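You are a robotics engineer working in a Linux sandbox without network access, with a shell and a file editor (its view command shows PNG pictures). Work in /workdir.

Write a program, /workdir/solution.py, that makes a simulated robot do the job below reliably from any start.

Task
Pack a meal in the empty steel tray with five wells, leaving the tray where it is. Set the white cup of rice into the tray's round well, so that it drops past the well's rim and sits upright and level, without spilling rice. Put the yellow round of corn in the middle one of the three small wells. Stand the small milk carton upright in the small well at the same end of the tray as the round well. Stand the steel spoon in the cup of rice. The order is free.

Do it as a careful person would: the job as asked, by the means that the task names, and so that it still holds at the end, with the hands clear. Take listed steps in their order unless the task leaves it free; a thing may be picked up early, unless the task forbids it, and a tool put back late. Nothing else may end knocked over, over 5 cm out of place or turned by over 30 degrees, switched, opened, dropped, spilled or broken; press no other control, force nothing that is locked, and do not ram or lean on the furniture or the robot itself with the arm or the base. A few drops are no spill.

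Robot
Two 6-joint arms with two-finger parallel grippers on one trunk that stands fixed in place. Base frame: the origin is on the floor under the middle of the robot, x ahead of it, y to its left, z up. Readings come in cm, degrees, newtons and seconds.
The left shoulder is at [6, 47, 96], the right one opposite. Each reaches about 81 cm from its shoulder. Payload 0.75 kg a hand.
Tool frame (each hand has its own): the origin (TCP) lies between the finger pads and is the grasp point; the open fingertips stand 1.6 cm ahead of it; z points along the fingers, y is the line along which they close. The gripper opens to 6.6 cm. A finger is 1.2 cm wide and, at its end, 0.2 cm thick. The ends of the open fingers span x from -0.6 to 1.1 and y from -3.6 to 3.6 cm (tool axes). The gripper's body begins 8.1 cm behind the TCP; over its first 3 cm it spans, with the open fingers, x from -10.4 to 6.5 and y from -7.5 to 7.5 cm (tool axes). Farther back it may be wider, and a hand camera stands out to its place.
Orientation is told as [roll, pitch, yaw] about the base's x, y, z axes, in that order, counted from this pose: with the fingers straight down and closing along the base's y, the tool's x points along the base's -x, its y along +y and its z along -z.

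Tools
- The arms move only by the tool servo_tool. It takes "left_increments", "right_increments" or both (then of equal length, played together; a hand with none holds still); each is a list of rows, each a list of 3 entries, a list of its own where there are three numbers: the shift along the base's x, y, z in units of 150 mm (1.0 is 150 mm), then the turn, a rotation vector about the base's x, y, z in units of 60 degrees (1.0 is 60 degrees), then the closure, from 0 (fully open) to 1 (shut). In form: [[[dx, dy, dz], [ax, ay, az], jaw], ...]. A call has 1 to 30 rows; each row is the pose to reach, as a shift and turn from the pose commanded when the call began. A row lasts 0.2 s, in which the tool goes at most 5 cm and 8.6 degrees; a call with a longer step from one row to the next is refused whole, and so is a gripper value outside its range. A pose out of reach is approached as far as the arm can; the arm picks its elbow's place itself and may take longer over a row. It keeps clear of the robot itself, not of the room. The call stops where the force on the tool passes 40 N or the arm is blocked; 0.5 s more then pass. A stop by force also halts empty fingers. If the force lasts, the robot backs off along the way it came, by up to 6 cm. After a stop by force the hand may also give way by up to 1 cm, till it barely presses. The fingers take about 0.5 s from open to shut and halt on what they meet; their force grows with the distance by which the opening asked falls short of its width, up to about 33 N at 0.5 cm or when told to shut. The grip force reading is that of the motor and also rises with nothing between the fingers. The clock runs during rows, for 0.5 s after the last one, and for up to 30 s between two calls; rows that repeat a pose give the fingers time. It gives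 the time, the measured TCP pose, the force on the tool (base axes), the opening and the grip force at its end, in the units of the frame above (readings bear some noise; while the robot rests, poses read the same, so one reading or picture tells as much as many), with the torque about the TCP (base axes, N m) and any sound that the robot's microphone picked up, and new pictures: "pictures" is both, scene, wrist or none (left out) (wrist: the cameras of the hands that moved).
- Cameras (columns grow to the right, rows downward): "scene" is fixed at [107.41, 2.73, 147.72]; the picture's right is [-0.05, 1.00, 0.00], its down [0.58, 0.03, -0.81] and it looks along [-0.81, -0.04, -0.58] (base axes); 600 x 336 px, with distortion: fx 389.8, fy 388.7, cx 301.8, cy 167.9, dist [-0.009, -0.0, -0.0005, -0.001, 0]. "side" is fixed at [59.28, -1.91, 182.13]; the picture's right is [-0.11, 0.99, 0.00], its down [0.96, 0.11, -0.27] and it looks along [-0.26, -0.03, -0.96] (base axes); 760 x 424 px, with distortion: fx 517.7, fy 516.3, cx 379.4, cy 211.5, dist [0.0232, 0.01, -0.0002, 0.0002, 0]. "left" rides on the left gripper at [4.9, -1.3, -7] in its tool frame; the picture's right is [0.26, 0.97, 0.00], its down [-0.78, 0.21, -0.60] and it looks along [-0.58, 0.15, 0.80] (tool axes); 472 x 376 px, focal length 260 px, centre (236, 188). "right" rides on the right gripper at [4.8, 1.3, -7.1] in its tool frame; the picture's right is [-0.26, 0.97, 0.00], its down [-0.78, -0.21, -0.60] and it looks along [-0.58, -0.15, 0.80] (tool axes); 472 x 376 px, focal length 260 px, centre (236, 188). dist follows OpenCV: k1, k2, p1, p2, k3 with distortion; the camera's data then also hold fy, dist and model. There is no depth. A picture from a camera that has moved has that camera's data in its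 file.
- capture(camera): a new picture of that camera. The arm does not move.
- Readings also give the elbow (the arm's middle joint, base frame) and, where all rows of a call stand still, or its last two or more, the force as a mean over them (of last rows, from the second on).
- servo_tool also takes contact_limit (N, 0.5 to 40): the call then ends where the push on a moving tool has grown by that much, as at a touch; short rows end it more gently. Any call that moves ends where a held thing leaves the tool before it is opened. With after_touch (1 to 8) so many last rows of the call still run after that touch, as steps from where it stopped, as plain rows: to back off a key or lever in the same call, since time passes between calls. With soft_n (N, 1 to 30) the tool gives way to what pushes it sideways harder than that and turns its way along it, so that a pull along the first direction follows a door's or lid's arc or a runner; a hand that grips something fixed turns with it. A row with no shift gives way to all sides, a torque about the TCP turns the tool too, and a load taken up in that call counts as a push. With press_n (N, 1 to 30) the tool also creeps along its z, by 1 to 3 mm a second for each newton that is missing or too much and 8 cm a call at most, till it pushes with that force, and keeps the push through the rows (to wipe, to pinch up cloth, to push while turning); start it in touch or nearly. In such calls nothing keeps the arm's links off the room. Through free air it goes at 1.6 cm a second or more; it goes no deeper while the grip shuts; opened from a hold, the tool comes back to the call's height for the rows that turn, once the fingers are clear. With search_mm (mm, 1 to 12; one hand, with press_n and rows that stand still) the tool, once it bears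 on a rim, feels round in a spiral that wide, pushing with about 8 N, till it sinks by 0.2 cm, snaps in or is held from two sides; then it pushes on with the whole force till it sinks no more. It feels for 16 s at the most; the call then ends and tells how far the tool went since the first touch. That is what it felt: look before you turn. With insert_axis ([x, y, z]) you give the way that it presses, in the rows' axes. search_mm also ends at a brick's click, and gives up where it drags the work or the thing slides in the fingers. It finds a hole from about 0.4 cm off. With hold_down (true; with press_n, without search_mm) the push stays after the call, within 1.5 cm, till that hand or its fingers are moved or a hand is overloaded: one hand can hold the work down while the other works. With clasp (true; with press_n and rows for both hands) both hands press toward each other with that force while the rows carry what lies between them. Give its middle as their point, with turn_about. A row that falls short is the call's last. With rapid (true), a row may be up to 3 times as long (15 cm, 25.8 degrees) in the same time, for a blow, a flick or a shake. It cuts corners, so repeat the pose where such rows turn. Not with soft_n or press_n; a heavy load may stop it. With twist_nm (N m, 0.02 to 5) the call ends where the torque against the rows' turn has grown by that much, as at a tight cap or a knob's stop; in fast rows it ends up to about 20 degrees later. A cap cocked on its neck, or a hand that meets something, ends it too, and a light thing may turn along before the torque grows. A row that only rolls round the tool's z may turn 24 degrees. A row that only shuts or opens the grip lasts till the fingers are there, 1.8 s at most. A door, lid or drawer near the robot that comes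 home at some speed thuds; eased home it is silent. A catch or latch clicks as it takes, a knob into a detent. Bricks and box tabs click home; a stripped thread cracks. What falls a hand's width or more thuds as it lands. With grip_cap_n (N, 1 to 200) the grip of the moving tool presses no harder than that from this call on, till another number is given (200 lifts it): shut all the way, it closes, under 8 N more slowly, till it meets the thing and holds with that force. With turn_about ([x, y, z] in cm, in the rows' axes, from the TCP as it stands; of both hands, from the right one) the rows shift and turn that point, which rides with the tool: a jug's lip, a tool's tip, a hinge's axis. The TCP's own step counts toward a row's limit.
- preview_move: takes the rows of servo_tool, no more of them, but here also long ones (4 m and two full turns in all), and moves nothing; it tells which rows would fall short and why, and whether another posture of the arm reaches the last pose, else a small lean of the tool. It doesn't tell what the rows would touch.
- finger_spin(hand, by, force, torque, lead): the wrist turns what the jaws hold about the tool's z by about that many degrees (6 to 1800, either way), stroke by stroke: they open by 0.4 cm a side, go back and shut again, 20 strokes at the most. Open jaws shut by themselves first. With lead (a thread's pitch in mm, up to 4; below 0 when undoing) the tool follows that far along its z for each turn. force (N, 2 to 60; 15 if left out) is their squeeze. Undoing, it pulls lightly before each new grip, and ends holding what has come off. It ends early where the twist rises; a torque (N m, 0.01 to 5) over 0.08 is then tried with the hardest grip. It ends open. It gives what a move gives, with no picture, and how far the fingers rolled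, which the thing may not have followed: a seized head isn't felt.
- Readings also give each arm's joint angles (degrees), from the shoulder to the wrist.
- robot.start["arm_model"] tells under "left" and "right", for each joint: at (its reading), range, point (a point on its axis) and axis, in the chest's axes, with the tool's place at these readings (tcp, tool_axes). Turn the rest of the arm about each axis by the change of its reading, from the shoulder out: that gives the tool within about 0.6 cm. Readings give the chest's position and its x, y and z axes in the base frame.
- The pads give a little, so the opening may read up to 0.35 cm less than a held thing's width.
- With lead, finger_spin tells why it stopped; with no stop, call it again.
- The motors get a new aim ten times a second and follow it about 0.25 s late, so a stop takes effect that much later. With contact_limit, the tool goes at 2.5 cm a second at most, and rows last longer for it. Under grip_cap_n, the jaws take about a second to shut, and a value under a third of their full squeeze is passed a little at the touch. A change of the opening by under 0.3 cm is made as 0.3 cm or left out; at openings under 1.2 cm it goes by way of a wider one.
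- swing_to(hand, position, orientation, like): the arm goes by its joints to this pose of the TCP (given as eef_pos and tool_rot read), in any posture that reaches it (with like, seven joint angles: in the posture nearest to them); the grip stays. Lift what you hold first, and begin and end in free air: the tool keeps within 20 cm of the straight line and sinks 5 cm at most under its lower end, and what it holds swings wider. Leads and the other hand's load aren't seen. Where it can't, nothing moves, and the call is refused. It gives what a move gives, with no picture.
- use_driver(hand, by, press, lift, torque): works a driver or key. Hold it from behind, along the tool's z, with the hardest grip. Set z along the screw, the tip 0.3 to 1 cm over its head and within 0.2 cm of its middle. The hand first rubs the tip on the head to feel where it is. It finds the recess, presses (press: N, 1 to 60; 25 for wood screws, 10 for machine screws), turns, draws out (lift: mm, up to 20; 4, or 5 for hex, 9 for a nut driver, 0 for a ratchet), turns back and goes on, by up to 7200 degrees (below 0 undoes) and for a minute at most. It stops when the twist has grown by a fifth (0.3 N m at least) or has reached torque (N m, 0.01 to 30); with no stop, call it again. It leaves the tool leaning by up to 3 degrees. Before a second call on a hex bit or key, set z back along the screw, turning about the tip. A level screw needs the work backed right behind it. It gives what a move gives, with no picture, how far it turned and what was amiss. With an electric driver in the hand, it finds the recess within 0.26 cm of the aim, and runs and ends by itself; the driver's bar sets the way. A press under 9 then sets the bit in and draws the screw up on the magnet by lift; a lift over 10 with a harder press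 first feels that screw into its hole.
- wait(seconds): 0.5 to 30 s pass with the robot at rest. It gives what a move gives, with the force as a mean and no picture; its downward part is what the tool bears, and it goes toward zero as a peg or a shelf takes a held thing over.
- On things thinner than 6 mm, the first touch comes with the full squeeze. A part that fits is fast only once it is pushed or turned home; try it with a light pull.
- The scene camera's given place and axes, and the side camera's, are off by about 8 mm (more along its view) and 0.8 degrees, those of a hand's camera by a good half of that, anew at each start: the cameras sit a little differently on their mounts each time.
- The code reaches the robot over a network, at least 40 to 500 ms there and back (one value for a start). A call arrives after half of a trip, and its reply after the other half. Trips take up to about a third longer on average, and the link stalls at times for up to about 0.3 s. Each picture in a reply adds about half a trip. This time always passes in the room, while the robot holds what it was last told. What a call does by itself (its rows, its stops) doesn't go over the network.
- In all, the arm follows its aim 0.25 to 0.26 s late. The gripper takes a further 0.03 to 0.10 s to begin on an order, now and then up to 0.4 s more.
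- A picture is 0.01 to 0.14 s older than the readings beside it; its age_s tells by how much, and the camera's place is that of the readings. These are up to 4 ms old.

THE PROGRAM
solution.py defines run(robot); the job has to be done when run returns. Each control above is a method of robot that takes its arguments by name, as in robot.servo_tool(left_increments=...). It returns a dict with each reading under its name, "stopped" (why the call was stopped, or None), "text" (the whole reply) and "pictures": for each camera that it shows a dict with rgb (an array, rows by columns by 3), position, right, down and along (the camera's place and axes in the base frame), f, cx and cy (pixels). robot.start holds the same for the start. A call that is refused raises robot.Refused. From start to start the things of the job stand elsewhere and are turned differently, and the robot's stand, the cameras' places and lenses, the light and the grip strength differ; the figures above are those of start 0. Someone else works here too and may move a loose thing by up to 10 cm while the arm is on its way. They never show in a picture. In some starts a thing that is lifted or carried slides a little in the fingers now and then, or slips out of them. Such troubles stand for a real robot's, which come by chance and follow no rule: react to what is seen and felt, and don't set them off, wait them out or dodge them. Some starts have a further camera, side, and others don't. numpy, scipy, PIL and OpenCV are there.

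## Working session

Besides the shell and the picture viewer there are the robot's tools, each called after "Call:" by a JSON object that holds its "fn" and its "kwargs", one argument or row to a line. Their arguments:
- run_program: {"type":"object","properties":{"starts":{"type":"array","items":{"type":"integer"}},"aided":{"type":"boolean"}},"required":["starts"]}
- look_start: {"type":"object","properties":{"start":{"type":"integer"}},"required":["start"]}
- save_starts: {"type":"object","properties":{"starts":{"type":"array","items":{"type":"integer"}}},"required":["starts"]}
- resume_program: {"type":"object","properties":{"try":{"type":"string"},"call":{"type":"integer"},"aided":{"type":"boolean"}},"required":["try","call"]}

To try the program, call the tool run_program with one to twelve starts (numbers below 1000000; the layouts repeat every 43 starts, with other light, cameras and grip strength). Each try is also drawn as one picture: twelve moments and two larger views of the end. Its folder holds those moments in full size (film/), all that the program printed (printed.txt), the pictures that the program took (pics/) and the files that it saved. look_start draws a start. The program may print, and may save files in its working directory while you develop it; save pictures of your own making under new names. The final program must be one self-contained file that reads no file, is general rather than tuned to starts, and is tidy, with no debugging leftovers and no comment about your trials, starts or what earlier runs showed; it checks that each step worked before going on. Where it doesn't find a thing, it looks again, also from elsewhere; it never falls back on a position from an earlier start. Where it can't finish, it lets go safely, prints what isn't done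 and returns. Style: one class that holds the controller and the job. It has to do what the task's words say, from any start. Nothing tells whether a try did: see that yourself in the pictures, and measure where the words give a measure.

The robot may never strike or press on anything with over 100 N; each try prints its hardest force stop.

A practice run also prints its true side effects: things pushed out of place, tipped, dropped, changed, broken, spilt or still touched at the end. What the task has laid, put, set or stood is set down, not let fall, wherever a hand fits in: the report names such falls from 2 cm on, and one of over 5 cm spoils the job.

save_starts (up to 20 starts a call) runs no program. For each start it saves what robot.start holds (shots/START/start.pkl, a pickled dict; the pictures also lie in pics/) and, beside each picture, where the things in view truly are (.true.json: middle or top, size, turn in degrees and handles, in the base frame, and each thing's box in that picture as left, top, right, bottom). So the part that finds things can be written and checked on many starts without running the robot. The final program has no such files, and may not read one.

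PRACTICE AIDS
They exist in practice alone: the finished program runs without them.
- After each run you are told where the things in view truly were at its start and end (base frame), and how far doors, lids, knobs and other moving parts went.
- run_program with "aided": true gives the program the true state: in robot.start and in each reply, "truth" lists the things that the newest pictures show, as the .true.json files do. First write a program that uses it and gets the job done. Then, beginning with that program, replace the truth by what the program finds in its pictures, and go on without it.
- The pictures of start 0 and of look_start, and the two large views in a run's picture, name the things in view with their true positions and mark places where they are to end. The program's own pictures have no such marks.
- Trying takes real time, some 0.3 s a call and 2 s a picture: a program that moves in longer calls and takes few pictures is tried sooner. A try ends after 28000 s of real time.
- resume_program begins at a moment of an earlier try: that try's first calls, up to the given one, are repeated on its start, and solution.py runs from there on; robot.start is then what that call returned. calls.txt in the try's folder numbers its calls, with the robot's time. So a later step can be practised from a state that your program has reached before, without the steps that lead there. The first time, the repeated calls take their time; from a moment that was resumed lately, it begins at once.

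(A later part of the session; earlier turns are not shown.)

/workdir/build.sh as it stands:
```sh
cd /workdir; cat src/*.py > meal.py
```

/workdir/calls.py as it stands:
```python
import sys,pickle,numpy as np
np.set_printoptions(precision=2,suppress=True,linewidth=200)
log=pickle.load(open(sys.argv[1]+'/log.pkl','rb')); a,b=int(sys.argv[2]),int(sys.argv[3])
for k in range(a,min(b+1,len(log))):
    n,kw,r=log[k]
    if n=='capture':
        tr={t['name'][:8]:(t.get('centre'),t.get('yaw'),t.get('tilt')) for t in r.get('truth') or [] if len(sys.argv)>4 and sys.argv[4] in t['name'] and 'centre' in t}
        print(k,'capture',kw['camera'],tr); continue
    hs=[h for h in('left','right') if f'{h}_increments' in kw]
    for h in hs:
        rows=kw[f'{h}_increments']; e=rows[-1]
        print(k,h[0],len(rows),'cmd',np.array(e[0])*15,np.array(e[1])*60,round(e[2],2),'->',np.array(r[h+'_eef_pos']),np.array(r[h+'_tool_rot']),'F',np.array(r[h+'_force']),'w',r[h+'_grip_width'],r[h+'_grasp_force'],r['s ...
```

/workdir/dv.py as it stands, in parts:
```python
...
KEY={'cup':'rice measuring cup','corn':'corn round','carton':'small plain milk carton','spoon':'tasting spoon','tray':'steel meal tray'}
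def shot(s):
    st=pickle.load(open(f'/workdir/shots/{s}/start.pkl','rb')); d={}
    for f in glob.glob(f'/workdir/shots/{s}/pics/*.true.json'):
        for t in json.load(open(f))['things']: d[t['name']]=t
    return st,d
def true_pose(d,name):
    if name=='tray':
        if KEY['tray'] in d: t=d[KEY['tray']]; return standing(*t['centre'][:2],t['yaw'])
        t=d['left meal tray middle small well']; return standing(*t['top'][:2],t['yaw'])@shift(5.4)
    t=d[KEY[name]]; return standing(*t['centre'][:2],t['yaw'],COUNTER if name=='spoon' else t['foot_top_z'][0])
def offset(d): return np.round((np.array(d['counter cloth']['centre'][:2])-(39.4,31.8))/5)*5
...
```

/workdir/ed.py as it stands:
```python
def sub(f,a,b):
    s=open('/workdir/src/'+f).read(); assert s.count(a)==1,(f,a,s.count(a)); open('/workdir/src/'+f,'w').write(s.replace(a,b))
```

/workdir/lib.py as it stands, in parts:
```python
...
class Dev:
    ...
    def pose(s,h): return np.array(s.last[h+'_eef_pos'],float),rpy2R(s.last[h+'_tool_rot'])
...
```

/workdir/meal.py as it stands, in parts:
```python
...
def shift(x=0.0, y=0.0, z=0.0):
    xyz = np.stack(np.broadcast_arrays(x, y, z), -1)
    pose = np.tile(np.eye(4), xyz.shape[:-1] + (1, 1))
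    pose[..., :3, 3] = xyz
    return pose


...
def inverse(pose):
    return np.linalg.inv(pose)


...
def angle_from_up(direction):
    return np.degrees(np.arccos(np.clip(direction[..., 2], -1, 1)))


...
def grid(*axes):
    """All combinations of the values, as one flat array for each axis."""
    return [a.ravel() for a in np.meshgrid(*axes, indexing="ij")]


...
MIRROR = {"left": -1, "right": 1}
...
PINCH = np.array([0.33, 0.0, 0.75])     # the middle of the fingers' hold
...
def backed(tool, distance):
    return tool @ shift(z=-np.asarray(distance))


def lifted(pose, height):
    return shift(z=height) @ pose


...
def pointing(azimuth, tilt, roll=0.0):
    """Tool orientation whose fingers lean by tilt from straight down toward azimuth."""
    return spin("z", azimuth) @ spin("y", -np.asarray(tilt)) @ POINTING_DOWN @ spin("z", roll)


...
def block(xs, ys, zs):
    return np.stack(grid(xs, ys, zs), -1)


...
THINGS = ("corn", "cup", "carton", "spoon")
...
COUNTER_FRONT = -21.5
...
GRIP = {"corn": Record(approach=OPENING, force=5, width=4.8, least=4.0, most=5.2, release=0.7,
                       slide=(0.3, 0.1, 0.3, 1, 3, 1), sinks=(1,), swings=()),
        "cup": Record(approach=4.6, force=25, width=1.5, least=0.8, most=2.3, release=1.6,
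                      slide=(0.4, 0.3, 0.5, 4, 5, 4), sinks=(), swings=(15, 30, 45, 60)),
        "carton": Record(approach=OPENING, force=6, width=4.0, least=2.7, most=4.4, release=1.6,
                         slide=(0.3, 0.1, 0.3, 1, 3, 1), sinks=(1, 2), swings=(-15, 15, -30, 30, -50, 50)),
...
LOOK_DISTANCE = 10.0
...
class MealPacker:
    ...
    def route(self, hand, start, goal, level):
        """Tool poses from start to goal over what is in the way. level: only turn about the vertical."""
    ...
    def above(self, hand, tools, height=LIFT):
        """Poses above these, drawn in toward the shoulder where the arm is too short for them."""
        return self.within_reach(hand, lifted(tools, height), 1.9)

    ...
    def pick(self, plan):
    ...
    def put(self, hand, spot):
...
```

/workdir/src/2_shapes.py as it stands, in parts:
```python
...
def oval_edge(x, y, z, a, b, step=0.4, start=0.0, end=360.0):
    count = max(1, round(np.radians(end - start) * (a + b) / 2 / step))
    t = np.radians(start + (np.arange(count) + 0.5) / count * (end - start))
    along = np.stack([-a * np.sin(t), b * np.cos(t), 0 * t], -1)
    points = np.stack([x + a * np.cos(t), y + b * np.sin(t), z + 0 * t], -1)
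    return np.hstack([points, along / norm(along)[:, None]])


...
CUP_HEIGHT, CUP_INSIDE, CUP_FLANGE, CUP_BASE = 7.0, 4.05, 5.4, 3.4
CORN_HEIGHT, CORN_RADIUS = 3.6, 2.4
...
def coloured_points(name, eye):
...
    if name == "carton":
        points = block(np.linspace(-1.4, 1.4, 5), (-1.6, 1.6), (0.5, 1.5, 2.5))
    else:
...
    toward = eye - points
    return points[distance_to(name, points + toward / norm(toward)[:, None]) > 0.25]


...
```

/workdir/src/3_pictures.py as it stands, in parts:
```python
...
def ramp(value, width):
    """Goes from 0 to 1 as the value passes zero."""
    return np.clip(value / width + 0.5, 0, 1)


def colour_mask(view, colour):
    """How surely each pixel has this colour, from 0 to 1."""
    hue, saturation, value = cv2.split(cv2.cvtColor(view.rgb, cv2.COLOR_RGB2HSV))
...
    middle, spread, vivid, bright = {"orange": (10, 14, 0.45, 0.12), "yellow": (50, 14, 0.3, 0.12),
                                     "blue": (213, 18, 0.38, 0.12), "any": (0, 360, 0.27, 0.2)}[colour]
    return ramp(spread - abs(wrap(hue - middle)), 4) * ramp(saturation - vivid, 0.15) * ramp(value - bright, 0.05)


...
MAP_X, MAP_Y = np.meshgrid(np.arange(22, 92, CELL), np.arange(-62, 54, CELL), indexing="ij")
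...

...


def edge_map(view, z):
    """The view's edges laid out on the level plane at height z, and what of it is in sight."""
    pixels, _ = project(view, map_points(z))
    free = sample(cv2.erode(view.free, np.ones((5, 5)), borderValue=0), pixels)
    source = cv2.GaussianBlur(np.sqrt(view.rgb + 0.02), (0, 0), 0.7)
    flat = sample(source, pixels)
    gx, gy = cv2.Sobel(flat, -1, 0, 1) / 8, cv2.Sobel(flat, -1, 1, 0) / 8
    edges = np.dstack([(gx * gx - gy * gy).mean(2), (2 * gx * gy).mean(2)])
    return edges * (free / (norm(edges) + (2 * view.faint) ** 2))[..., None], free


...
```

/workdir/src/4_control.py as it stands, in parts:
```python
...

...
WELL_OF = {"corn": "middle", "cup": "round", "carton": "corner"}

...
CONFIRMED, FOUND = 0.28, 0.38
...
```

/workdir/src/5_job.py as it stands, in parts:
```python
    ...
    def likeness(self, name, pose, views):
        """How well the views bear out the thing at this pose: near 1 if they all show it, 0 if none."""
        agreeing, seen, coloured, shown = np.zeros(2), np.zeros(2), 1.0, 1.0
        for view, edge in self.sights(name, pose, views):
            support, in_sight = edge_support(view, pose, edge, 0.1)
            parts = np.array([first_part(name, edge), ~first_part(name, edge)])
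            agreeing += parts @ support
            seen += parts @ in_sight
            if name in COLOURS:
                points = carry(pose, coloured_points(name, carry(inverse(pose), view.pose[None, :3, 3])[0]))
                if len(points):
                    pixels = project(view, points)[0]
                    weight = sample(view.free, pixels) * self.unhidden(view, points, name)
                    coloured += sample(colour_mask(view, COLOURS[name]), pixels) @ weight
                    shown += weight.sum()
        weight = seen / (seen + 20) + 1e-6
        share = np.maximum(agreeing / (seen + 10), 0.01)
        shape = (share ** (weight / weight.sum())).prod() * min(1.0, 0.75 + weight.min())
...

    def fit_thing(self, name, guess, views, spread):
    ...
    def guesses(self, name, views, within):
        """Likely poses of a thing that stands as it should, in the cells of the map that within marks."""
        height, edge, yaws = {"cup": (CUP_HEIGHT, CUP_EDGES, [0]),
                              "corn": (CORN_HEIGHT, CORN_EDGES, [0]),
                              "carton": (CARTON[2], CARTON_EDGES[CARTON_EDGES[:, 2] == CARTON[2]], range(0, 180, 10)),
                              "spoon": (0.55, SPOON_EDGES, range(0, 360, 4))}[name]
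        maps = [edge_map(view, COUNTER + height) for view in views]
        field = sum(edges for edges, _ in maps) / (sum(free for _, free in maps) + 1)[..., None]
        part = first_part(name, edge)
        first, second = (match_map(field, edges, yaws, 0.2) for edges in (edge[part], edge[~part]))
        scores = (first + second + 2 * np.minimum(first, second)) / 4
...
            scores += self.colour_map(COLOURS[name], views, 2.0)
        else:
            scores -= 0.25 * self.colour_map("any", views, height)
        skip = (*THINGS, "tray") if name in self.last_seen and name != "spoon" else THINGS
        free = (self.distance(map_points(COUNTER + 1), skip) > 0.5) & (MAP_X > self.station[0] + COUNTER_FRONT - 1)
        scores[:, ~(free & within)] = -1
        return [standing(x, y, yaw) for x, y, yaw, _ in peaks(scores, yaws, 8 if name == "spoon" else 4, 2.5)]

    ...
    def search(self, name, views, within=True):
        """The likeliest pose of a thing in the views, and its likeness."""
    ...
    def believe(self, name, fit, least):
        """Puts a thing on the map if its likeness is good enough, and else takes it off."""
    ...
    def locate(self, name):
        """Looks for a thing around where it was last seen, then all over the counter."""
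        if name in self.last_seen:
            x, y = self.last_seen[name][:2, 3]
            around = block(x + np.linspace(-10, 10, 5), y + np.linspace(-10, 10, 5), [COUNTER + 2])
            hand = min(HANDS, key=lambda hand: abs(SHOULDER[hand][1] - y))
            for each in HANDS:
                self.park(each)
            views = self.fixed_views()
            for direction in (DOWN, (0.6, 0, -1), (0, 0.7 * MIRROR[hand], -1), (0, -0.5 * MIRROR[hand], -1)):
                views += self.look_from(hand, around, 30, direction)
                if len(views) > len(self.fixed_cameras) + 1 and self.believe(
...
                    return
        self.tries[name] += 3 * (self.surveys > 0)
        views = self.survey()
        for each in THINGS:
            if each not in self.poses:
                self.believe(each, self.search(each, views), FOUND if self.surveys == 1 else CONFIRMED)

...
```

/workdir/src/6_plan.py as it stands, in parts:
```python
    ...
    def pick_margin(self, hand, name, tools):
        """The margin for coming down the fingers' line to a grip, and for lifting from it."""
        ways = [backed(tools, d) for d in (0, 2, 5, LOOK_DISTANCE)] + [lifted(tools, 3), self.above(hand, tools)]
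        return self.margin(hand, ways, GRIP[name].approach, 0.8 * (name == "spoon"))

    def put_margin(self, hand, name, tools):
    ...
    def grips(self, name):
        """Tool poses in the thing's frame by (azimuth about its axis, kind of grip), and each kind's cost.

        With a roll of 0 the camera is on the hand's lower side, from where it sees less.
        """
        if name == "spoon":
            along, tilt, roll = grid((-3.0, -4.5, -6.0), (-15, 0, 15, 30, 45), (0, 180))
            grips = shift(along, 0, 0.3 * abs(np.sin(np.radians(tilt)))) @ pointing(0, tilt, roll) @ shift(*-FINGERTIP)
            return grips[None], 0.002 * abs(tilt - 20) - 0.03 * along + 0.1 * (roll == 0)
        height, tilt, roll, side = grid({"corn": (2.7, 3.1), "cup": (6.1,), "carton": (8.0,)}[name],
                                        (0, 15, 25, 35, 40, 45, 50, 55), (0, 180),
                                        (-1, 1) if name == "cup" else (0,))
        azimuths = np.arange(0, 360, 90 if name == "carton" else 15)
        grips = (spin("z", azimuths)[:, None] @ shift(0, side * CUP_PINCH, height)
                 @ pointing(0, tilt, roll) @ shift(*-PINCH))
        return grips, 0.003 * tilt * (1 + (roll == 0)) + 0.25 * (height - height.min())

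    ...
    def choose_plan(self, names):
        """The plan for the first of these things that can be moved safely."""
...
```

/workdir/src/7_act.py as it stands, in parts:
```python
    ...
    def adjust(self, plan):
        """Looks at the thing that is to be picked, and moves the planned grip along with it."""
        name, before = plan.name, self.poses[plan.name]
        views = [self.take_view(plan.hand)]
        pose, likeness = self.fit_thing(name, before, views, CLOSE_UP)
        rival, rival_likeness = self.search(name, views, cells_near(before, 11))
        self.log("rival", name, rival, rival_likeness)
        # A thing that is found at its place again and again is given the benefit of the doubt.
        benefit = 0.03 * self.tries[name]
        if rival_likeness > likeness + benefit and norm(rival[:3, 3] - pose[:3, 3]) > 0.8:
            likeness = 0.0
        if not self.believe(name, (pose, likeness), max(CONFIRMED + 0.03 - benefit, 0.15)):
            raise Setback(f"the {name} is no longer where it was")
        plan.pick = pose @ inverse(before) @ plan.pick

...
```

```bash
cd /workdir; cat ed.py; python - <<'E'
from ed import sub
sub('3_pictures.py','''    middle, spread, vivid, bright = {''','''    if colour == "white":
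        return ramp(0.35 - saturation, 0.1) * ramp(value - 0.38, 0.1)
    middle, spread, vivid, bright = {''')
sub('2_shapes.py','''    """Points that are yellow on the corn or blue on the carton, and face an eye in its own frame."""
    if name == "corn":
        points = np.vstack([oval_edge(0, 0, z, r, r, 0.8)[:, :3]
                            for z, r in ((0, 1.7), (1.2, CORN_RADIUS), (2.4, CORN_RADIUS), (CORN_HEIGHT, 1.7))])
    else:
        points = block(np.linspace(-1.4, 1.4, 5), (-1.6, 1.6), (0.5, 1.5, 2.5))
''','''    """Points of a thing that have its colour and face an eye in its own frame."""
    if name == "carton":
        points = block(np.linspace(-1.4, 1.4, 5), (-1.6, 1.6), (0.5, 1.5, 2.5))
    else:
        rings = {"corn": ((0, 1.7), (1.2, CORN_RADIUS), (2.4, CORN_RADIUS), (CORN_HEIGHT, 1.7)),
                 "cup": ((CUP_HEIGHT, 4.7), (5.8, 3.85))}[name]
        points = np.vstack([oval_edge(0, 0, z, r, r, 0.8)[:, :3] for z, r in rings])
''')
sub('4_control.py','''COLOURS = {"corn": "yellow", "carton": "blue"}
''','''COLOURS = {"corn": "yellow", "carton": "blue", "cup": "white"}
# Shares of a thing that show its colour, and the factors that these put on its likeness.
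# The carton's blue foot is often in the dark, so it counts for little.
COLOUR_FACTOR = {"corn": ((0, 0.5), (0, 1)), "carton": ((0, 0.5), (0.85, 1)), "cup": ((0.5, 0.78), (0.4, 1))}
VIVID = ("corn", "carton")
''')
sub('5_job.py','''np.zeros(2), np.zeros(2), 1.0, 2.0''','''np.zeros(2), np.zeros(2), 1.0, 1.0''')
sub('5_job.py','''        # The carton's blue foot is often in the dark, so its colour counts for little.
        return shape * np.interp(coloured / shown, (0, 0.5), (0.85 * (name == "carton"), 1))
''','''        return shape * np.interp(coloured / shown, *COLOUR_FACTOR[name]) if name in COLOURS else shape
''')
sub('5_job.py','''        if name in COLOURS:
            scores += self.colour_map''','''        if name in VIVID:
            scores += self.colour_map''')
sub('5_job.py','''            if name in COLOURS:
                fits += [''','''            if name in VIVID:
                fits += [''')
sub('5_job.py','''                if len(views) > len(self.fixed_cameras) + 1 and self.believe(name, self.search(name, views), FOUND):
                    return
''','''                if len(views) > len(self.fixed_cameras) + 1 and self.believe(
                        name, self.search(name, views, cells_near(self.last_seen[name], 18)), FOUND):
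                    return
''')
sub('3_pictures.py','''def edge_map(view, z):''','''def cells_near(pose, radius):
    return np.hypot(MAP_X - pose[0, 3], MAP_Y - pose[1, 3]) < radius


def edge_map(view, z):''')
sub('7_act.py','''np.hypot(MAP_X - before[0, 3], MAP_Y - before[1, 3]) < 11)''','''cells_near(before, 11))''')
E
sh build.sh; cat t18.py; python rep.py runs/01[5-8]* 2>&1 | grep -E '==|load|left the tool' | cut -c1-170 | grep -B1 -E 'load|left the' | grep -v '^--' | cut -c1-150
```

```text
def sub(f,a,b):
    s=open('/workdir/src/'+f).read(); assert s.count(a)==1,(f,a,s.count(a)); open('/workdir/src/'+f,'w').write(s.replace(a,b))
from dv import *
import sys
PARK=lambda h: shift(27,-MIRROR[h]*33,114)@pointing(MIRROR[h]*50,0)
def setup(s,dx=0):
    st,d=shot(s); m=MealPacker.__new__(MealPacker); m.poses={n:shift(dx)@true_pose(d,n) for n in KEY}; m.station=np.r_[offset(d)+(50.5+dx,-34),85]
    m.tool=PARK; m.tries=dict.fromkeys(THINGS,0); m.held={}; m.width=lambda h:6.6; return m
if __name__=='__main__':
  for s in map(int,sys.argv[2:]) if sys.argv[2:] else range(33):
    m=setup(s,float(sys.argv[1])); out=[]; t0=time.time(); todo=list(THINGS); low=1
    while todo and len(out)<8:
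        try: p=m.choose_plan([n for n in todo if n!='spoon'] or todo)
        except Setback as e: out.append(str(e)); low=-1; break
        n=p.name; h=p.hand
        r1=m.route(h,PARK(h),backed(p.pick,LOOK_DISTANCE),False)[1]
        m.held={h:(n,inverse(p.pick)@m.poses.pop(n))}; m.width=lambda h:GRIP[n].width
        r2=m.route(h,m.above(h,p.pick),m.above(h,p.put),n!='spoon')[1]
        m.poses[n]=lifted(p.put@m.held.pop(h)[1],-p.early); m.width=lambda h:6.6
        low=min(low,p.margin,r1,r2,1-0.2*(p.spot is not None))
        out.append(f"{n[:4]}{'*' if p.spot is not None else ' '}{h[0]} m{p.margin:4.2f} t{angle_from_up(-p.put[:3,2]):2.0f} e{p.early:.1f} r{min(r1,r2):.1f}")
        if p.spot is None: todo.remove(n)
    if low<0.85: print(f'{s:2}','|'.join(out),round(time.time()-t0),flush=True)
== 018_start0 corn 0.1 z87.1 t0|cup 0.1 z88.9 t0|cart 0.8 z90.1 t0|spoon r4.1 z93.3 t114 minlik 0.32 The meal is packed. cpu 49 t 370.4
   [74 t170] stop right stopped in row 10 (right hand): the held thing left the tool; the commanded pose is now th [ 25.1   4.8 100.2  21.6  70.2 103.
   Setback: the right arm stopped in row 10 (right hand): the held thing left the tool.
== 017_start10 corn 0.1 z87.1 t0|cup 0.4 z88.9 t0|cart 0.4 z90.1 t0|spoon r3.9 z92.7 t119 minlik 0.36 The meal is packed. cpu 77 t 570.5
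   [131 t276] load cup [ 68.46 -13.84  93.89] y-11 t11 TRUE d[-0.34 -1.34 -0.91] y145 t9 0.35 [ 1.1   1.36 -0.15 -4.89  4.21  8.09] 1.62
   [163 t337] load carton [38.74  4.25 95.93] y114 t6 TRUE d[ 1.84  0.05 -0.27] y-66 t2 0.32 [ 0.77 -0.36  1.    0.98  7.73  0.66] 3.89
== 015_start11 corn 0.0 z87.1 t0|cup 0.1 z88.9 t0|cart 0.2 z90.1 t0|spoon r4.7 z93.2 t62 minlik 0.42 The meal is packed. cpu 47 t 311.0
   [94 t195] load carton [37.07 16.85 98.65] y17 t70 TRUE d[2.47 0.95 1.85] y28 t2 0.34 [ 7.01 -0.03 -5.3   0.97 70.45  0.45] 3.09
   [99 t204] load carton [39.31  2.53 98.98] y88 t68 TRUE d[ 0.21 -0.07  0.08] y92 t69 0.33 [ -6.7   -0.2    5.2    0.69 -67.97  -0.4 ] 3.07
== 015_start14 corn 0.3 z87.1 t0|cup 0.4 z88.9 t0|cart 0.3 z90.1 t0|spoon r4.4 z92.8 t58 minlik 0.49 The meal is packed. cpu 52 t 363.2
   [131 t267] stop right stopped in row 6 (right hand): the held thing left the tool; the commanded pose is now the [ 63.2  39.1  61.3  -9.3  91.  137
   Setback: the right arm stopped in row 6 (right hand): the held thing left the tool.
== 016_start17 corn 0.2 z87.1 t0|cup 0.3 z88.9 t0|cart 0.3 z90.1 t0|spoon r3.9 z92.9 t117 minlik 0.38 The meal is packed. cpu 60 t 404.6
   [102 t200] stop right stopped in row 10 (right hand): the held thing left the tool; the commanded pose is now th [  7.   11.2  94.7  37.1  64.6 100
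   Setback: the right arm stopped in row 10 (right hand): the held thing left the tool.
== 016_start20 corn 0.1 z87.1 t0|cup 0.5 z88.9 t0|cart 0.1 z90.1 t0|spoon r4.0 z93.2 t114 minlik 0.35 The meal is packed. cpu 96 t 532.7
   [71 t164] stop right stopped in row 10 (right hand): the held thing left the tool; the commanded pose is now th [34.3 11.8 88.4 -3.4 81.1 34.4]
   Setback: the right arm stopped in row 10 (right hand): the held thing left the tool.
   [94 t206] stop right stopped in row 8 (right hand): the held thing left the tool; the commanded pose is now the [ 23.5   3.5 100.3  -2.9  77.1  23.
   Setback: the right arm stopped in row 8 (right hand): the held thing left the tool.
   [115 t248] stop right stopped in row 9 (right hand): the held thing left the tool; the commanded pose is now the [ 21.3   0.5 103.2  -3.   77.3  21
   Setback: the right arm stopped in row 9 (right hand): the held thing left the tool.
== 017_start24 corn 0.3 z87.1 t0|cup 0.4 z88.9 t0|cart 0.7 z90.1 t0|spoon r4.0 z93.1 t113 minlik 0.42 The meal is packed. cpu 53 t 441.9
   [147 t297] load spoon [ 68.23  -8.85 100.16] y-148 t83 TRUE d[ 1.23  1.05 -0.04] y-137 t67 0.44 [ 0.77  0.02  1.54  0.58 15.99  1.59] 0.96
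   [152 t306] load spoon [ 62.15 -17.24 100.6 ] y-75 t87 TRUE d[ 0.25  0.16 -0.2 ] y15 t92 0.43 [ -0.88   0.03  -1.07   0.11 -20.45  -2.  ] 0.96
   [156 t313] load spoon [ 66.49  -8.03 100.44] y-123 t85 TRUE d[ 0.99  1.37 -0.26] y-117 t72 0.39 [ 0.77 -0.02  1.27  0.26 18.17  0.6 ] 0.96
   [163 t331] load spoon [35.96  5.7  95.48] y92 t14 TRUE d[ 0.36 -0.1  -0.02] y92 t14 0.64 [ -0.53   0.04  -1.28   0.15 -12.96  -2.25] 0.96
== 018_start28 corn 0.4 z87.1 t0|cup 0.2 z88.9 t0|cart 0.2 z90.1 t0|spoon r4.0 z93.2 t116 minlik 0.46 The meal is packed. cpu 41 t 287.5
   [67 t144] load cup [ 58.84 -22.35  93.64] y-1 t8 TRUE d[ 0.14 -0.15  0.34] y-9 t8 0.66 [-0.69  0.62  1.51 -5.27 -2.64 -1.64] 1.34
   [68 t149] stop right stopped in row 14 (right hand): the held thing left the tool; the commanded pose is now th [  43.4   36.2   48.5  -13.8   73.2
   Setback: the right arm stopped in row 14 (right hand): the held thing left the tool.
== 018_start30 corn 0.2 z87.1 t0|cup 0.2 z88.9 t0|cart 0.4 z90.1 t0|spoon r4.4 z92.9 t60 minlik 0.4 The meal is packed. cpu 66 t 486.5
   [70 t157] stop right stopped in row 10 (right hand): the held thing left the tool; the commanded pose is now th [32.2 19.9 75.7 -1.3 86.7 33.5]
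   Setback: the right arm stopped in row 10 (right hand): the held thing left the tool.
   [132 t286] stop right stopped in row 10 (right hand): the held thing left the tool; the commanded pose is now th [  21.7   11.6   87.9   -1.4   82.
   Setback: the right arm stopped in row 10 (right hand): the held thing left the tool.
```

```bash
cd /workdir; python - <<'E'
import glob,re
rows=[]
for f in sorted(glob.glob('runs/01[2-8]*/out.txt')):
    L=open(f).read().split('\n'); plan=None
    for i,l in enumerate(L):
        if '] plan ' in l: plan=l
        if '] shut ' in l:
            nxt=L[i+1]; w=plan.split()
            t=re.search(r'\] t(\d+) put',plan)[1]
            slip=[x for x in L[i+1:i+5] if 'left the tool' in x or 'not in the' in x]
            rows.append((w[3],w[4],int(t),l.split()[4],l.split()[5],'SLIP' if slip else '',f[5:-8], (re.findall(r'\[([^\]]*)\]',nxt)[-1] if ' load ' in nxt else ''), nxt.split()[-1] if ' load ' in nxt else ''))
for n in('cup',):
    for r in sorted(r for r in rows if r[0]==n): print(*r)
print([r[:7] for r in rows if r[5] and r[0]!='cup'])
E
```

```text
cup left 0 1.52 21.50  018_start29 -0.29  0.37  0.72 -3.49 -0.35 -1.31 1.45
cup left 35 1.58 23.10  015_start3 -0.1   0.2   0.   -1.31 -1.65  0.38 1.58
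cup left 40 1.55 20.00  017_start19 -0.67 -0.79 -0.12  1.62  0.63 -4.27 1.55
cup left 40 1.59 22.80  018_start30 -0.2  -0.5   0.36  2.24 -2.05 -0.92 1.59
cup left 40 1.59 24.10  016_start19 -0.72 -0.71 -0.04  1.04  0.13 -4.16 1.59
cup left 40 1.62 23.90  016_start20  0.01  0.16 -0.29 -0.92 -0.09 -0.03 1.59
cup right 0 1.51 23.70 SLIP 016_start20  
cup right 0 1.51 23.70 SLIP 016_start20  
cup right 0 1.53 22.90  015_start11 -0.07  0.26  0.23 -0.71  0.3   0.46 1.49
cup right 0 1.53 27.60  015_start15  0.09  0.18  0.32 -1.78 -0.26  0.61 1.50
cup right 0 1.54 23.10  014_start4  0.29  0.15  0.22 -0.14  0.39 -1.23 1.47
cup right 0 1.54 23.30  016_start20 -0.35 -0.27  0.67  2.75  0.16  1.86 1.51
cup right 0 1.54 24.00 SLIP 016_start20  
cup right 0 1.55 22.60  016_start18 -0.31  0.02  0.51 -3.32 -1.9  -0.7  1.51
cup right 0 1.56 21.10  018_start31 -0.37 -0.4   0.14  0.95 -0.43 -1.62 1.48
cup right 0 1.57 21.90  014_start8  0.05 -0.01  0.35 -2.94 -0.02  0.26 1.51
cup right 0 1.57 23.10  017_start25  0.01  0.69  0.68 -6.5  -0.09  0.1  1.48
cup right 0 1.57 26.10  016_start16 -0.44 -0.11  0.44  4.28 -0.2   2.13 1.48
cup right 0 1.58 22.80  014_start3 -0.02  0.22  0.11  0.06  0.84  0.49 1.52
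cup right 0 1.58 23.10  015_start3 -0.    0.22  0.11 -0.31  1.33  0.62 1.52
cup right 0 1.59 22.00 SLIP 018_start30  
cup right 0 1.59 22.90  018_start30  0.44  0.05  0.24  0.75  0.58 -1.86 1.48
cup right 0 1.62 24.80  017_start23  0.52  0.71  0.47 -6.99  2.38  1.61 1.52
cup right 0 1.63 23.00 SLIP 018_start30  
cup right 0 1.64 23.10  017_start18  0.36  0.02  0.78 -3.23  0.41  1.67 1.51
cup right 3 1.55 22.70  014_start3  0.29  0.04  0.26 -2.48  1.24  0.86 1.49
cup right 3 1.55 22.90  014_start3  0.26  0.2   0.22 -0.74  2.57  0.06 1.52
cup right 3 1.55 23.10  014_start3  0.05 -0.05  0.47 -1.02 -1.3   0.89 1.49
cup right 3 1.58 22.90  014_start3 -0.07  0.3   0.14 -0.6  -0.02  0.31 1.49
cup right 15 1.53 20.70  015_start13 -0.03  0.37  0.44 -3.53 -0.5   0.55 1.50
cup right 15 1.54 23.30  017_start26  0.44 -0.87  0.53  5.71 -0.77 -3.54 1.46
cup right 15 1.56 22.60  014_start1  0.16  0.11 -0.23 -1.71  0.13 -0.51 1.54
cup right 15 1.57 23.30  015_start14 0. 0. 0. 0. 0. 0. 1.69
cup right 15 1.58 25.30  015_start12 -0.08  0.03  0.09 -0.64 -1.73 -0.71 1.55
cup right 25 1.51 23.70  017_start27 -0.29  0.33 -0.34  2.66 -3.26  1.69 1.51
cup right 25 1.52 22.50  018_start29 -0.07  0.    0.29  0.44 -2.15 -1.   1.54
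cup right 25 1.54 20.10 SLIP 018_start28 -0.69  0.62  1.51 -5.27 -2.64 -1.64 1.34
cup right 25 1.55 21.20  018_start0 -0.74  0.94  0.25 -6.97 -6.65 -2.43 1.49
cup right 25 1.55 22.30 SLIP 018_start0  
cup right 25 1.55 23.50  016_start22  0.5   0.31  0.02 -2.18  1.46 -2.51 1.55
cup right 35 1.57 20.50  016_start21 -0.23  1.02  0.06 -7.45 -0.25 -5.38 1.57
cup right 35 1.59 21.00  017_start24 -0.02 -0.14 -0.16  0.11 -2.13  0.75 1.59
cup right 35 1.61 26.50  018_start32 -0.09 -0.06 -0.25  0.65 -0.69 -0.22 1.61
cup right 35 1.64 22.00 SLIP 016_start17  
cup right 35 1.65 26.30  016_start17 -0.05 -0.7   0.78  6.57  1.67  3.2  1.55
cup right 39 1.60 23.30  014_start6  0.2   0.23  0.08 -1.97 -0.08 -2.51 1.60
cup right 40 1.61 23.60  014_start6  0.17  0.27  0.12 -1.86  0.38 -2.2  1.60
cup right 40 1.61 25.60  014_start6  0.16  0.22  0.18 -1.57  0.48 -2.03 1.58
cup right 40 1.62 23.60 SLIP 014_start6  
cup right 40 1.62 26.10  014_start6  0.46  0.21  0.54 -0.3   2.09 -2.55 1.53
cup right 40 1.67 23.80  015_start6  0.32  0.03  0.59  0.57  3.15 -0.82 1.53
cup right 45 1.54 20.50  014_start10 -0.16  0.06  0.49  0.72 -2.63  0.19 1.54
cup right 45 1.59 20.10  015_start10 -0.12 -0.26  0.23  1.   -2.89 -0.54 1.57
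cup right 45 1.65 23.80  016_start10 -0.09 -0.14 -0.09 -1.55 -1.19  1.61 1.62
cup right 45 1.70 22.70  017_start10  1.02 -0.32 -0.02  0.81  1.91  3.4  1.62
cup right 47 1.58 23.50  014_start3 -0.47 -0.03  0.68  0.03 -5.98  0.7  1.58
cup right 47 1.61 22.90  014_start3 -0.61 -0.37  0.94  2.   -8.6  -1.4  1.58
cup right 49 1.61 22.70  014_start3 -0.38  0.12  0.23 -0.33 -3.63  0.81 1.61
[('carton', 'left', 40, '3.04', '6.10', 'SLIP', '014_start1'), ('spoon', 'right', 15, '0.97', '22.90', 'SLIP', '015_start14'), ('spoon', 'right', 15, '0.00', '5.40', 'SLIP', '016_start10'), ('spoon', 'right', 17, '0.00', '5.40', 'SLIP', '016_start10'), ('spoon', 'right', 17, '0.00', '3.50', 'SLIP', '016_start10'), ('spoon', 'right', 17, '0.00', '4.20', 'SLIP', '016_start10'), ('spoon', 'right', 17, '0.00', '0.10', 'SLIP', '016_start10'), ('spoon', 'right', 17, '0.00', '26.40', 'SLIP', '016_start10'), ('spoon', 'right', 17, '0.03', '0.10', 'SLIP', '016_start10')]
```

```bash
cd /workdir; for r in 016_start20 018_start0 016_start17 014_start6; do echo == $r; grep -E 'cup|left the tool' runs/$r/out.txt | grep -v rival | grep -B3 -A2 'stop right.*left the tool' | grep -vE 'Setback' | cut -c1-150; done; python calls.py runs/016_start20 70 71; python calls.py runs/016_start20 93 94;  python calls.py runs/016_start20 114 115; python calls.py runs/018_start0 73 74;  python calls.py runs/016_start17 101 102; python - <<'E'
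import pickle
log=pickle.load(open('runs/016_start20/log.pkl','rb'))
print(log[71][2]['text']); print(log[94][2]['text'][:600])
E
```

```text
== 016_start20
[66 t154] believe cup [ 40.06 -20.62  89.  ] y-0 t0 TRUE d[-0.14 -0.02  0.5 ] y-80 t0 0.53
[69 t160] at grip cup [ 0.07  0.04 -0.12 -0.22 -0.04  0.13]
[70 t161] shut cup 1.51 23.70
[71 t164] stop right stopped in row 10 (right hand): the held thing left the tool; the commanded pose is now th [34.3 11.8 88.4 -3.4 81.1 34.4]
[81 t178] believe cup [ 39.52 -29.05  88.63] y0 t0 TRUE d[-0.18 -0.25  0.13] y-50 t0 0.47
--
[87 t195] believe cup [ 39.49 -28.85  89.  ] y-0 t0 TRUE d[-0.21 -0.05  0.5 ] y-50 t0 0.60
[92 t202] at grip cup [-0.09 -0.04 -0.05  0.03 -0.25 -0.  ]
[93 t204] shut cup 1.54 24.00
[94 t206] stop right stopped in row 8 (right hand): the held thing left the tool; the commanded pose is now the [ 23.5   3.5 100.3  -2.9  77.1  23.7]
[104 t221] believe cup [ 38.51 -30.94  88.65] y0 t0 TRUE d[-0.29 -0.14  0.15] y-58 t0 0.47
--
[109 t237] believe cup [ 38.56 -30.83  89.03] y0 t0 TRUE d[-0.24 -0.03  0.53] y-58 t0 0.61
[113 t243] at grip cup [-0.06 -0.   -0.07 -0.31  0.13  0.14]
[114 t245] shut cup 1.51 23.70
[115 t248] stop right stopped in row 9 (right hand): the held thing left the tool; the commanded pose is now the [ 21.3   0.5 103.2  -3.   77.3  21.5]
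[125 t262] believe cup [ 38.1  -36.27  88.66] y0 t0 TRUE d[-0.3  -0.17  0.16] y-70 t0 0.47
== 018_start0
[67 t157] believe cup [ 44.2  -23.2   89.03] y-0 t0 TRUE d[0.6  0.3  0.53] y-164 t0 0.50
[72 t164] at grip cup [-0.15 -0.03 -0.17 -0.24  0.37  0.03]
[73 t167] shut cup 1.55 22.30
[74 t170] stop right stopped in row 10 (right hand): the held thing left the tool; the commanded pose is now th [ 25.1   4.8 100.2  21.6  70.2 103.8]
[83 t187] believe cup [ 35.23 -23.26  88.58] y-0 t0 TRUE d[0.43 0.14 0.08] y-149 t0 0.44
== 016_start17
[95 t188] believe cup [ 53.71 -30.94  88.98] y-0 t0 TRUE d[0.61 0.26 0.48] y-177 t0 0.52
[100 t195] at grip cup [ 0.1  -0.   -0.26 -0.13  0.03 -0.25]
[101 t197] shut cup 1.64 22.00
[102 t200] stop right stopped in row 10 (right hand): the held thing left the tool; the commanded pose is now th [  7.   11.2  94.7  37.1  64.6 100.6]
[113 t217] believe cup [ 45.88 -28.55  88.61] y-0 t0 TRUE d[0.18 0.05 0.11] y-169 t0 0.51
== 014_start6
[104 t193] believe cup [ 43.26 -18.79  88.82] y90 t1 TRUE d[0.56 0.01 0.32] y-96 t0 0.50
[110 t200] at grip cup [ 0.11  0.21  0.11 -0.03 -0.06  0.28]
[111 t203] shut cup 1.62 23.60
[112 t206] stop right stopped in row 8 (right hand): the held thing left the tool; the commanded pose is now the [ 34.1  -0.9 113.6  31.1  36.5 139.6]
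[123 t226] believe cup [ 39.89 -16.27  88.61] y-0 t0 TRUE d[ 0.69 -0.17  0.11] y-68 t0 0.56
70 r 3 cmd [0. 0. 0.] [0. 0. 0.] 1.0 -> [ 40.64 -24.79  91.9 ] [-2.1 -2.9  0.4] F [1.5 2.  8.2] w 1.51 23.7  
71 r 10 cmd [0. 0. 9.] [0. 0. 0.] 1.0 -> [ 40.59 -24.84  98.92] [-3.4 -0.9  0.5] F [ 0.5 -0.2  0.3] w 0.0 18.6 stopped in row 10 (right hand): the held thing left the tool; the commanded pose is now the measured one 
93 r 3 cmd [0. 0. 0.] [0. 0. 0.] 1.0 -> [ 40.05 -33.26  92.01] [-2.2 -2.7  0.6] F [-3.3 -1.   4.9] w 1.54 24.0  
94 r 10 cmd [0. 0. 9.] [0. 0. 0.] 1.0 -> [ 39.96 -33.35  98.45] [-3.  -0.3  0.4] F [1.3 1.3 1.1] w 0.0 19.2 stopped in row 8 (right hand): the held thing left the tool; the commanded pose is now the measured one 
114 r 3 cmd [0. 0. 0.] [0. 0. 0.] 1.0 -> [ 39.23 -35.16  91.99] [-2.4 -2.3  0.6] F [2.8 0.8 8.9] w 1.51 23.7  
115 r 10 cmd [0. 0. 9.] [0. 0. 0.] 1.0 -> [ 39.   -35.21  98.89] [-3.1 -0.1  0.5] F [1.2 1.1 0.2] w 0.0 18.6 stopped in row 9 (right hand): the held thing left the tool; the commanded pose is now the measured one 
73 r 3 cmd [0. 0. 0.] [0. 0. 0.] 1.0 -> [ 38.71 -24.14  91.35] [  0.2  21.7 -84.4] F [-4.8 -3.1  2.1] w 1.55 22.3  
74 r 10 cmd [0. 0. 9.] [0. 0. 0.] 1.0 -> [ 38.76 -24.    98.96] [ -1.7  21.  -85.6] F [1.6 0.4 1.5] w 0.0 5.6 stopped in row 10 (right hand): the held thing left the tool; the commanded pose is now the measured one 
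101 r 3 cmd [0. 0. 0.] [0. 0. 0.] 1.0 -> [ 49.   -30.68  92.  ] [  -0.8   36.4 -107. ] F [-1.4  0.3  0.5] w 1.64 22.0  
102 r 10 cmd [0. 0. 9.] [0. 0. 0.] 1.0 -> [ 49.13 -30.73  99.82] [  -2.    35.7 -107.8] F [-4.8 -1.6 -2.3] w 0.0 18.2 stopped in row 10 (right hand): the held thing left the tool; the commanded pose is now the measured one 
t: 164.2
left_eef_pos: [27.65, 33.34, 114.35]
left_tool_rot: [1.8, 1.9, -50.1]
left_force: [0.5, -0.5, -0.2]
left_ft_torque: [-0.18, -0.25, -0.02]
left_grip_width: 6.59
left_grasp_force: 0.1
left_joint angles: [34.0, -16.7, 0.0, 91.5, -2.4, 106.5, -16.8]
left_elbow: [3.59, 48.6, 126.39]
right_eef_pos: [40.59, -24.84, 98.92]
right_tool_rot: [-3.4, -0.9, 0.5]
right_force: [0.5, -0.2, 0.3]
right_ft_torque: [0.14, -0.05, -0.02]
right_grip_width: 0.0
right_grasp_force: 18.6
right_joint angles: [34.3, 11.8, 0.0, 88.4, -3.4, 81.1, 34.4]
right_elbow: [15.9, -40.3, 124.19]
right joints allow a turn about the tool's z of: [140.0, -210.0]
chest position: [-0.0, 0.0, 96.02]
chest axes: [[1.0, 0.0, 0.0], [0.0, 1.0, 0.0], [0.0, 0.0, 1.0]]
stopped in row 10 (right hand): the held thing left the tool; the commanded pose is now the measured one
t: 206.4
left_eef_pos: [27.62, 33.34, 114.44]
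left_tool_rot: [1.8, 2.0, -50.1]
left_force: [-1.9, 0.4, -0.3]
left_ft_torque: [-0.06, -0.08, 0.03]
left_grip_width: 6.59
left_grasp_force: 0.1
left_joint angles: [34.0, -16.6, 0.0, 91.3, -2.4, 106.8, -16.8]
left_elbow: [3.59, 48.63, 126.49]
right_eef_pos: [39.96, -33.35, 98.45]
right_tool_rot: [-3.0, -0.3, 0.4]
right_force: [1.3, 1.3, 1.1]
right_ft_torque: [-0.18, 0.13, -0.05]
right_grip_width: 0.0
right_grasp_force: 19.2
right_joint angles: [23.5, 3.5, 0.0, 100.3, -2.9, 77.1, 23.7]
right_elbow: [13.11, -43.9, 125.61]
right joints allow a turn abo
```

```bash
cd /workdir; python - <<'E'
from ed import sub
sub('6_plan.py','''grid({"corn": (2.7, 3.1), "cup": (6.1,), "carton": (8.0,)}[name],''','''grid({"corn": (2.7, 3.1), "cup": (5.6, 6.1), "carton": (7.2, 8.0)}[name],''')
E
sh build.sh; cat > t18.py <<'E'
from dv import *
import sys
PARK=lambda h: shift(27,-MIRROR[h]*33,114)@pointing(MIRROR[h]*50,0)
def setup(s,dx=0):
    st,d=shot(s); m=MealPacker.__new__(MealPacker); m.poses={n:shift(dx)@true_pose(d,n) for n in KEY}; m.station=np.r_[offset(d)+(50.5+dx,-34),85]
    m.tool=PARK; m.tries=dict.fromkeys(THINGS,0); m.held={}; m.width=lambda h:6.6; m.last_seen={}; m.failed_picks={n:[] for n in THINGS}; return m
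if __name__=='__main__':
  for s in map(int,sys.argv[2:]) if sys.argv[2:] else range(33):
    m=setup(s,float(sys.argv[1])); out=[]; t0=time.time(); todo=list(THINGS); low=1
    while todo and len(out)<8:
        try: p=m.choose_plan([n for n in todo if n!='spoon'] or todo)
        except Setback as e: out.append(str(e)); low=-1; break
        n=p.name; h=p.hand
        r1=m.route(h,PARK(h),backed(p.pick,LOOK_DISTANCE),False)[1]
        pin=(p.pick@shift(*PINCH))[:3,3]; c=m.poses[n][:3,3]; extra=f' h{pin[2]-85:.1f}' if n!='spoon' else ''
        if n=='cup': extra+=f' edge{(c+2*(pin-c))[0]-m.station[0]-COUNTER_FRONT:.0f}'
        m.held={h:(n,inverse(p.pick)@m.poses.pop(n))}; m.width=lambda h:GRIP[n].width
        r2=m.route(h,m.above(h,p.pick),m.above(h,p.put),n!='spoon')[1]
        m.poses[n]=lifted(p.put@m.held.pop(h)[1],-p.early); m.width=lambda h:6.6
        low=min(low,p.margin,r1,r2,1-0.2*(p.spot is not None))
        out.append(f"{n[:4]}{'*' if p.spot is not None else ' '}{h[0]} m{p.margin:4.2f} t{angle_from_up(-p.put[:3,2]):2.0f}{extra}"+(f" e{p.early:.1f}" if p.early else '')+(f" r{min(r1,r2):.1f}" if min(r1,r2)<1.5 else ''))
        if p.spot is None: todo.remove(n)
    print(f'{s:2}','|'.join(out),round(time.time()-t0),flush=True)
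E
(python t18.py 0 $(seq 0 16) > /tmp/a1.txt &  python t18.py 0 $(seq 17 32) > /tmp/a2.txt; wait); cat /tmp/a1.txt /tmp/a2.txt
```

```text
 0 corn l m0.98 t35 h3.1 e1.2|cup r m1.00 t25 h5.6 edge22|cart l m1.00 t25 h7.2|spoo l m1.00 t80 5
 1 corn l m1.00 t15 h3.1 e0.6|cup r m1.00 t25 h5.6 edge25|cart l m1.00 t 0 h7.2|spoo r m1.00 t80 9
 2 corn l m0.98 t35 h3.1 e1.2|cup r m1.00 t25 h5.6 edge7|cart r m1.00 t40 h7.2|spoo r m1.00 t70 5
 3 corn l m0.50 t45 h3.1 e0.6|cup*r m1.00 t 0 h5.6 edge5|cup l m1.00 t35 h6.1 edge-2|cart l m1.00 t40 h7.2|spoo r m1.00 t80 20
 4 corn l m0.96 t35 h3.1 e1.2|cup r m1.00 t15 h5.6 edge13|cart l m1.00 t35 h7.2|spoo r m1.00 t40 9
 5 corn*l m0.98 t45 h2.7 r1.3|corn r m0.98 t35 h3.1 e1.2|cup r m1.00 t15 h5.6 edge19|cart r m1.00 t40 h7.2|spoo r m1.00 t55 8
 6 corn l m0.94 t35 h2.7 e1.2|cup r m0.75 t40 h6.1 edge6|cart l m1.00 t45 h7.2|spoo r m1.00 t80 4
 7 corn l m1.00 t40 h3.1 e1.2|cup r m1.00 t25 h6.1 edge-2|cart l m1.00 t25 h7.2|spoo r m1.00 t95 6
 8 corn l m0.90 t45 h3.1 e1.2|cup r m1.00 t15 h5.6 edge3|cart r m1.00 t35 h7.2|spoo r m1.00 t55 7
 9 corn l m0.90 t25 h3.1 e0.6|cup r m1.00 t35 h6.1 edge2|cart l m1.00 t15 h7.2|spoo l m1.00 t70 4
10 corn*l m0.70 t25 h2.7|corn r m0.70 t35 h3.1 e0.6|cup r m0.60 t40 h6.1 edge1|cart r m1.00 t40 h7.2|spoo r m0.50 t70 34
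11 corn l m1.00 t15 h3.1 e0.6|cup r m1.00 t15 h5.6 edge16|cart l m1.00 t 0 h7.2|spoo r m0.98 t55 9
12 corn l m1.00 t25 h3.1 e0.6|cup r m1.00 t25 h5.6 edge21|cart l m1.00 t15 h7.2|spoo r m1.00 t80 6
13 corn l m0.99 t40 h3.1 e1.2|cup r m1.00 t25 h5.6 edge21|cart l m1.00 t25 h7.2|spoo r m1.00 t55 6
14 corn l m1.00 t25 h3.1 e0.6|cup r m1.00 t 0 h5.6 edge4|cart l m1.00 t15 h7.2|spoo r m1.00 t55 6
15 corn*l m0.94 t45 h2.7|corn r m0.94 t35 h2.7 e1.2|cup r m1.00 t15 h5.6 edge-3|cart r m1.00 t25 h7.2|spoo r m1.00 t70 6
16 corn l m1.00 t40 h3.1 e1.2|cup r m1.00 t 0 h5.6 edge10|cart l m1.00 t45 h7.2|spoo r m1.00 t55 7
17 corn*l m0.90 t 0 h2.7|corn r m0.90 t35 h3.1 e1.2|cup r m1.00 t35 h6.1 edge16|cart r m1.00 t45 h7.2|spoo r m1.00 t80 11
18 corn*l m0.99 t 0 h2.7|corn r m0.99 t40 h3.1 e1.2|cup r m1.00 t 0 h5.6 edge22|cart l m1.00 t35 h7.2|spoo r m1.00 t55 8
19 corn l m0.99 t40 h3.1 e1.2|cup l m0.60 t40 h6.1 edge-4|cart l m1.00 t40 h7.2|spoo r m1.00 t80 4
20 corn l m0.99 t40 h3.1 e1.2|cup*r m0.60 t 0 h5.6 edge10|cup l m0.60 t40 h6.1 edge9|cart*l m1.00 t40 h7.2|cart r m1.00 t55 h7.2|spoo r m1.00 t80 45
21 corn l m1.00 t15 h3.1 e0.6|cup r m1.00 t35 h6.1 edge5|cart l m1.00 t45 h7.2|spoo l m1.00 t80 5
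22 corn*l m1.00 t35 h2.7|corn r m1.00 t40 h3.1 e1.2|cup r m1.00 t25 h5.6 edge6|cart r m1.00 t55 h8.0|spoo r m1.00 t95 8
23 corn l m1.00 t35 h3.1 e1.2|cup r m1.00 t25 h5.6 edge27|cart r m1.00 t35 h7.2|spoo r m1.00 t55 5
24 corn l m1.00 t40 h3.1 e1.2|cup r m1.00 t35 h6.1 edge8|cart r m1.00 t55 h7.2|spoo r m1.00 t55 6
25 corn*l m1.00 t15 h2.7|corn r m1.00 t40 h3.1 e1.2|cup r m1.00 t15 h5.6 edge18|cart r m1.00 t25 h7.2|spoo r m1.00 t55 9
26 corn l m0.71 t45 h3.1 e1.2|cup r m1.00 t 0 h5.6 edge11|cart l m1.00 t50 h7.2|spoo r m1.00 t55 9
27 corn l m1.00 t 0 h2.7|cup r m1.00 t25 h6.1 edge9|cart l m1.00 t 0 h7.2|spoo r m1.00 t95 7
28 corn l m0.92 t40 h3.1 e1.2|cup r m1.00 t25 h6.1 edge24|cart l m1.00 t40 h7.2|spoo l m1.00 t80 6
29 corn l m0.94 t40 h3.1 e1.2|cup*r m0.93 t 0 h5.6 edge9|cup l m0.93 t35 h6.1 edge-2|cart l m1.00 t35 h7.2|spoo l m1.00 t55 12
30 corn l m1.00 t25 h3.1 e0.6|cup*r m1.00 t 0 h5.6 edge6|cup l m1.00 t35 h6.1 edge-2|cart l m0.97 t45 h7.2|spoo l m1.00 t55 10
31 corn l m1.00 t35 h3.1 e1.2|cup r m1.00 t 0 h5.6 edge14|cart l m1.00 t15 h7.2|spoo l m1.00 t95 6
32 corn l m0.98 t35 h3.1 e1.2|cup r m1.00 t25 h5.6 edge2|cart r m1.00 t45 h7.2|spoo r m1.00 t55 4
```

```bash
cd /workdir; python - <<'E'
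from ed import sub
sub('6_plan.py','''        return self.margin(hand, ways, GRIP[name].approach, 0.8 * (name == "spoon"))
''','''        margin = self.margin(hand, ways, GRIP[name].approach, 0.8 * (name == "spoon"))
        if name == "cup":
            # Should it slip, it swings through under the fingers; the counter must not end there.
            landing = 2 * (tools @ shift(*PINCH))[..., 0, 3] - self.poses[name][0, 3]
            margin = np.minimum(margin, np.interp(landing - self.station[0] - COUNTER_FRONT, (0, 4), (0.55, 1)))
        return margin
''')
E
sh build.sh; (python t18.py 0 3 7 8 9 10 15 > /tmp/a1.txt &  python t18.py 0 19 20 29 30 32 14 > /tmp/a2.txt; wait); cat /tmp/a1.txt /tmp/a2.txt
```

```text
 3 corn l m0.50 t45 h3.1 e0.6|cup*r m1.00 t 0 h5.6 edge5|cup l m1.00 t35 h6.1 edge13|cart l m1.00 t40 h7.2|spoo r m1.00 t80 20
 7 corn l m1.00 t40 h3.1 e1.2|cup r m1.00 t25 h5.6 edge15|cart l m1.00 t25 h7.2|spoo r m1.00 t95 6
 8 corn l m0.90 t45 h3.1 e1.2|cup r m1.00 t15 h5.6 edge5|cart r m1.00 t35 h7.2|spoo r m1.00 t55 9
 9 corn l m0.90 t25 h3.1 e0.6|cup r m1.00 t35 h6.1 edge10|cart l m1.00 t15 h7.2|spoo l m1.00 t70 6
10 corn*l m0.70 t25 h2.7|corn r m0.70 t35 h3.1 e0.6|cup r m0.60 t40 h6.1 edge1|cart r m1.00 t40 h7.2|spoo r m0.50 t70 33
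15 corn*l m0.94 t45 h2.7|corn r m0.94 t35 h2.7 e1.2|cup r m1.00 t15 h5.6 edge4|cart r m1.00 t25 h7.2|spoo r m1.00 t70 6
19 corn l m0.99 t40 h3.1 e1.2|cup l m0.76 t40 h6.1 edge12|cart l m1.00 t40 h7.2|spoo r m1.00 t80 3
20 corn l m0.99 t40 h3.1 e1.2|cup*r m0.60 t 0 h5.6 edge10|cup l m0.60 t40 h6.1 edge9|cart*l m1.00 t40 h7.2|cart r m1.00 t55 h7.2|spoo r m1.00 t80 47
29 corn l m0.94 t40 h3.1 e1.2|cup*r m0.98 t 0 h5.6 edge9|cup l m0.98 t35 h6.1 edge13|cart l m1.00 t35 h7.2|spoo l m1.00 t55 11
30 corn l m1.00 t25 h3.1 e0.6|cup*r m1.00 t 0 h5.6 edge6|cup l m1.00 t35 h6.1 edge13|cart l m0.97 t45 h7.2|spoo l m1.00 t55 9
32 corn l m0.98 t35 h3.1 e1.2|cup r m1.00 t25 h5.6 edge4|cart r m1.00 t45 h7.2|spoo r m1.00 t55 4
14 corn l m1.00 t25 h3.1 e0.6|cup r m1.00 t 0 h5.6 edge6|cart l m1.00 t15 h7.2|spoo r m1.00 t55 6
```

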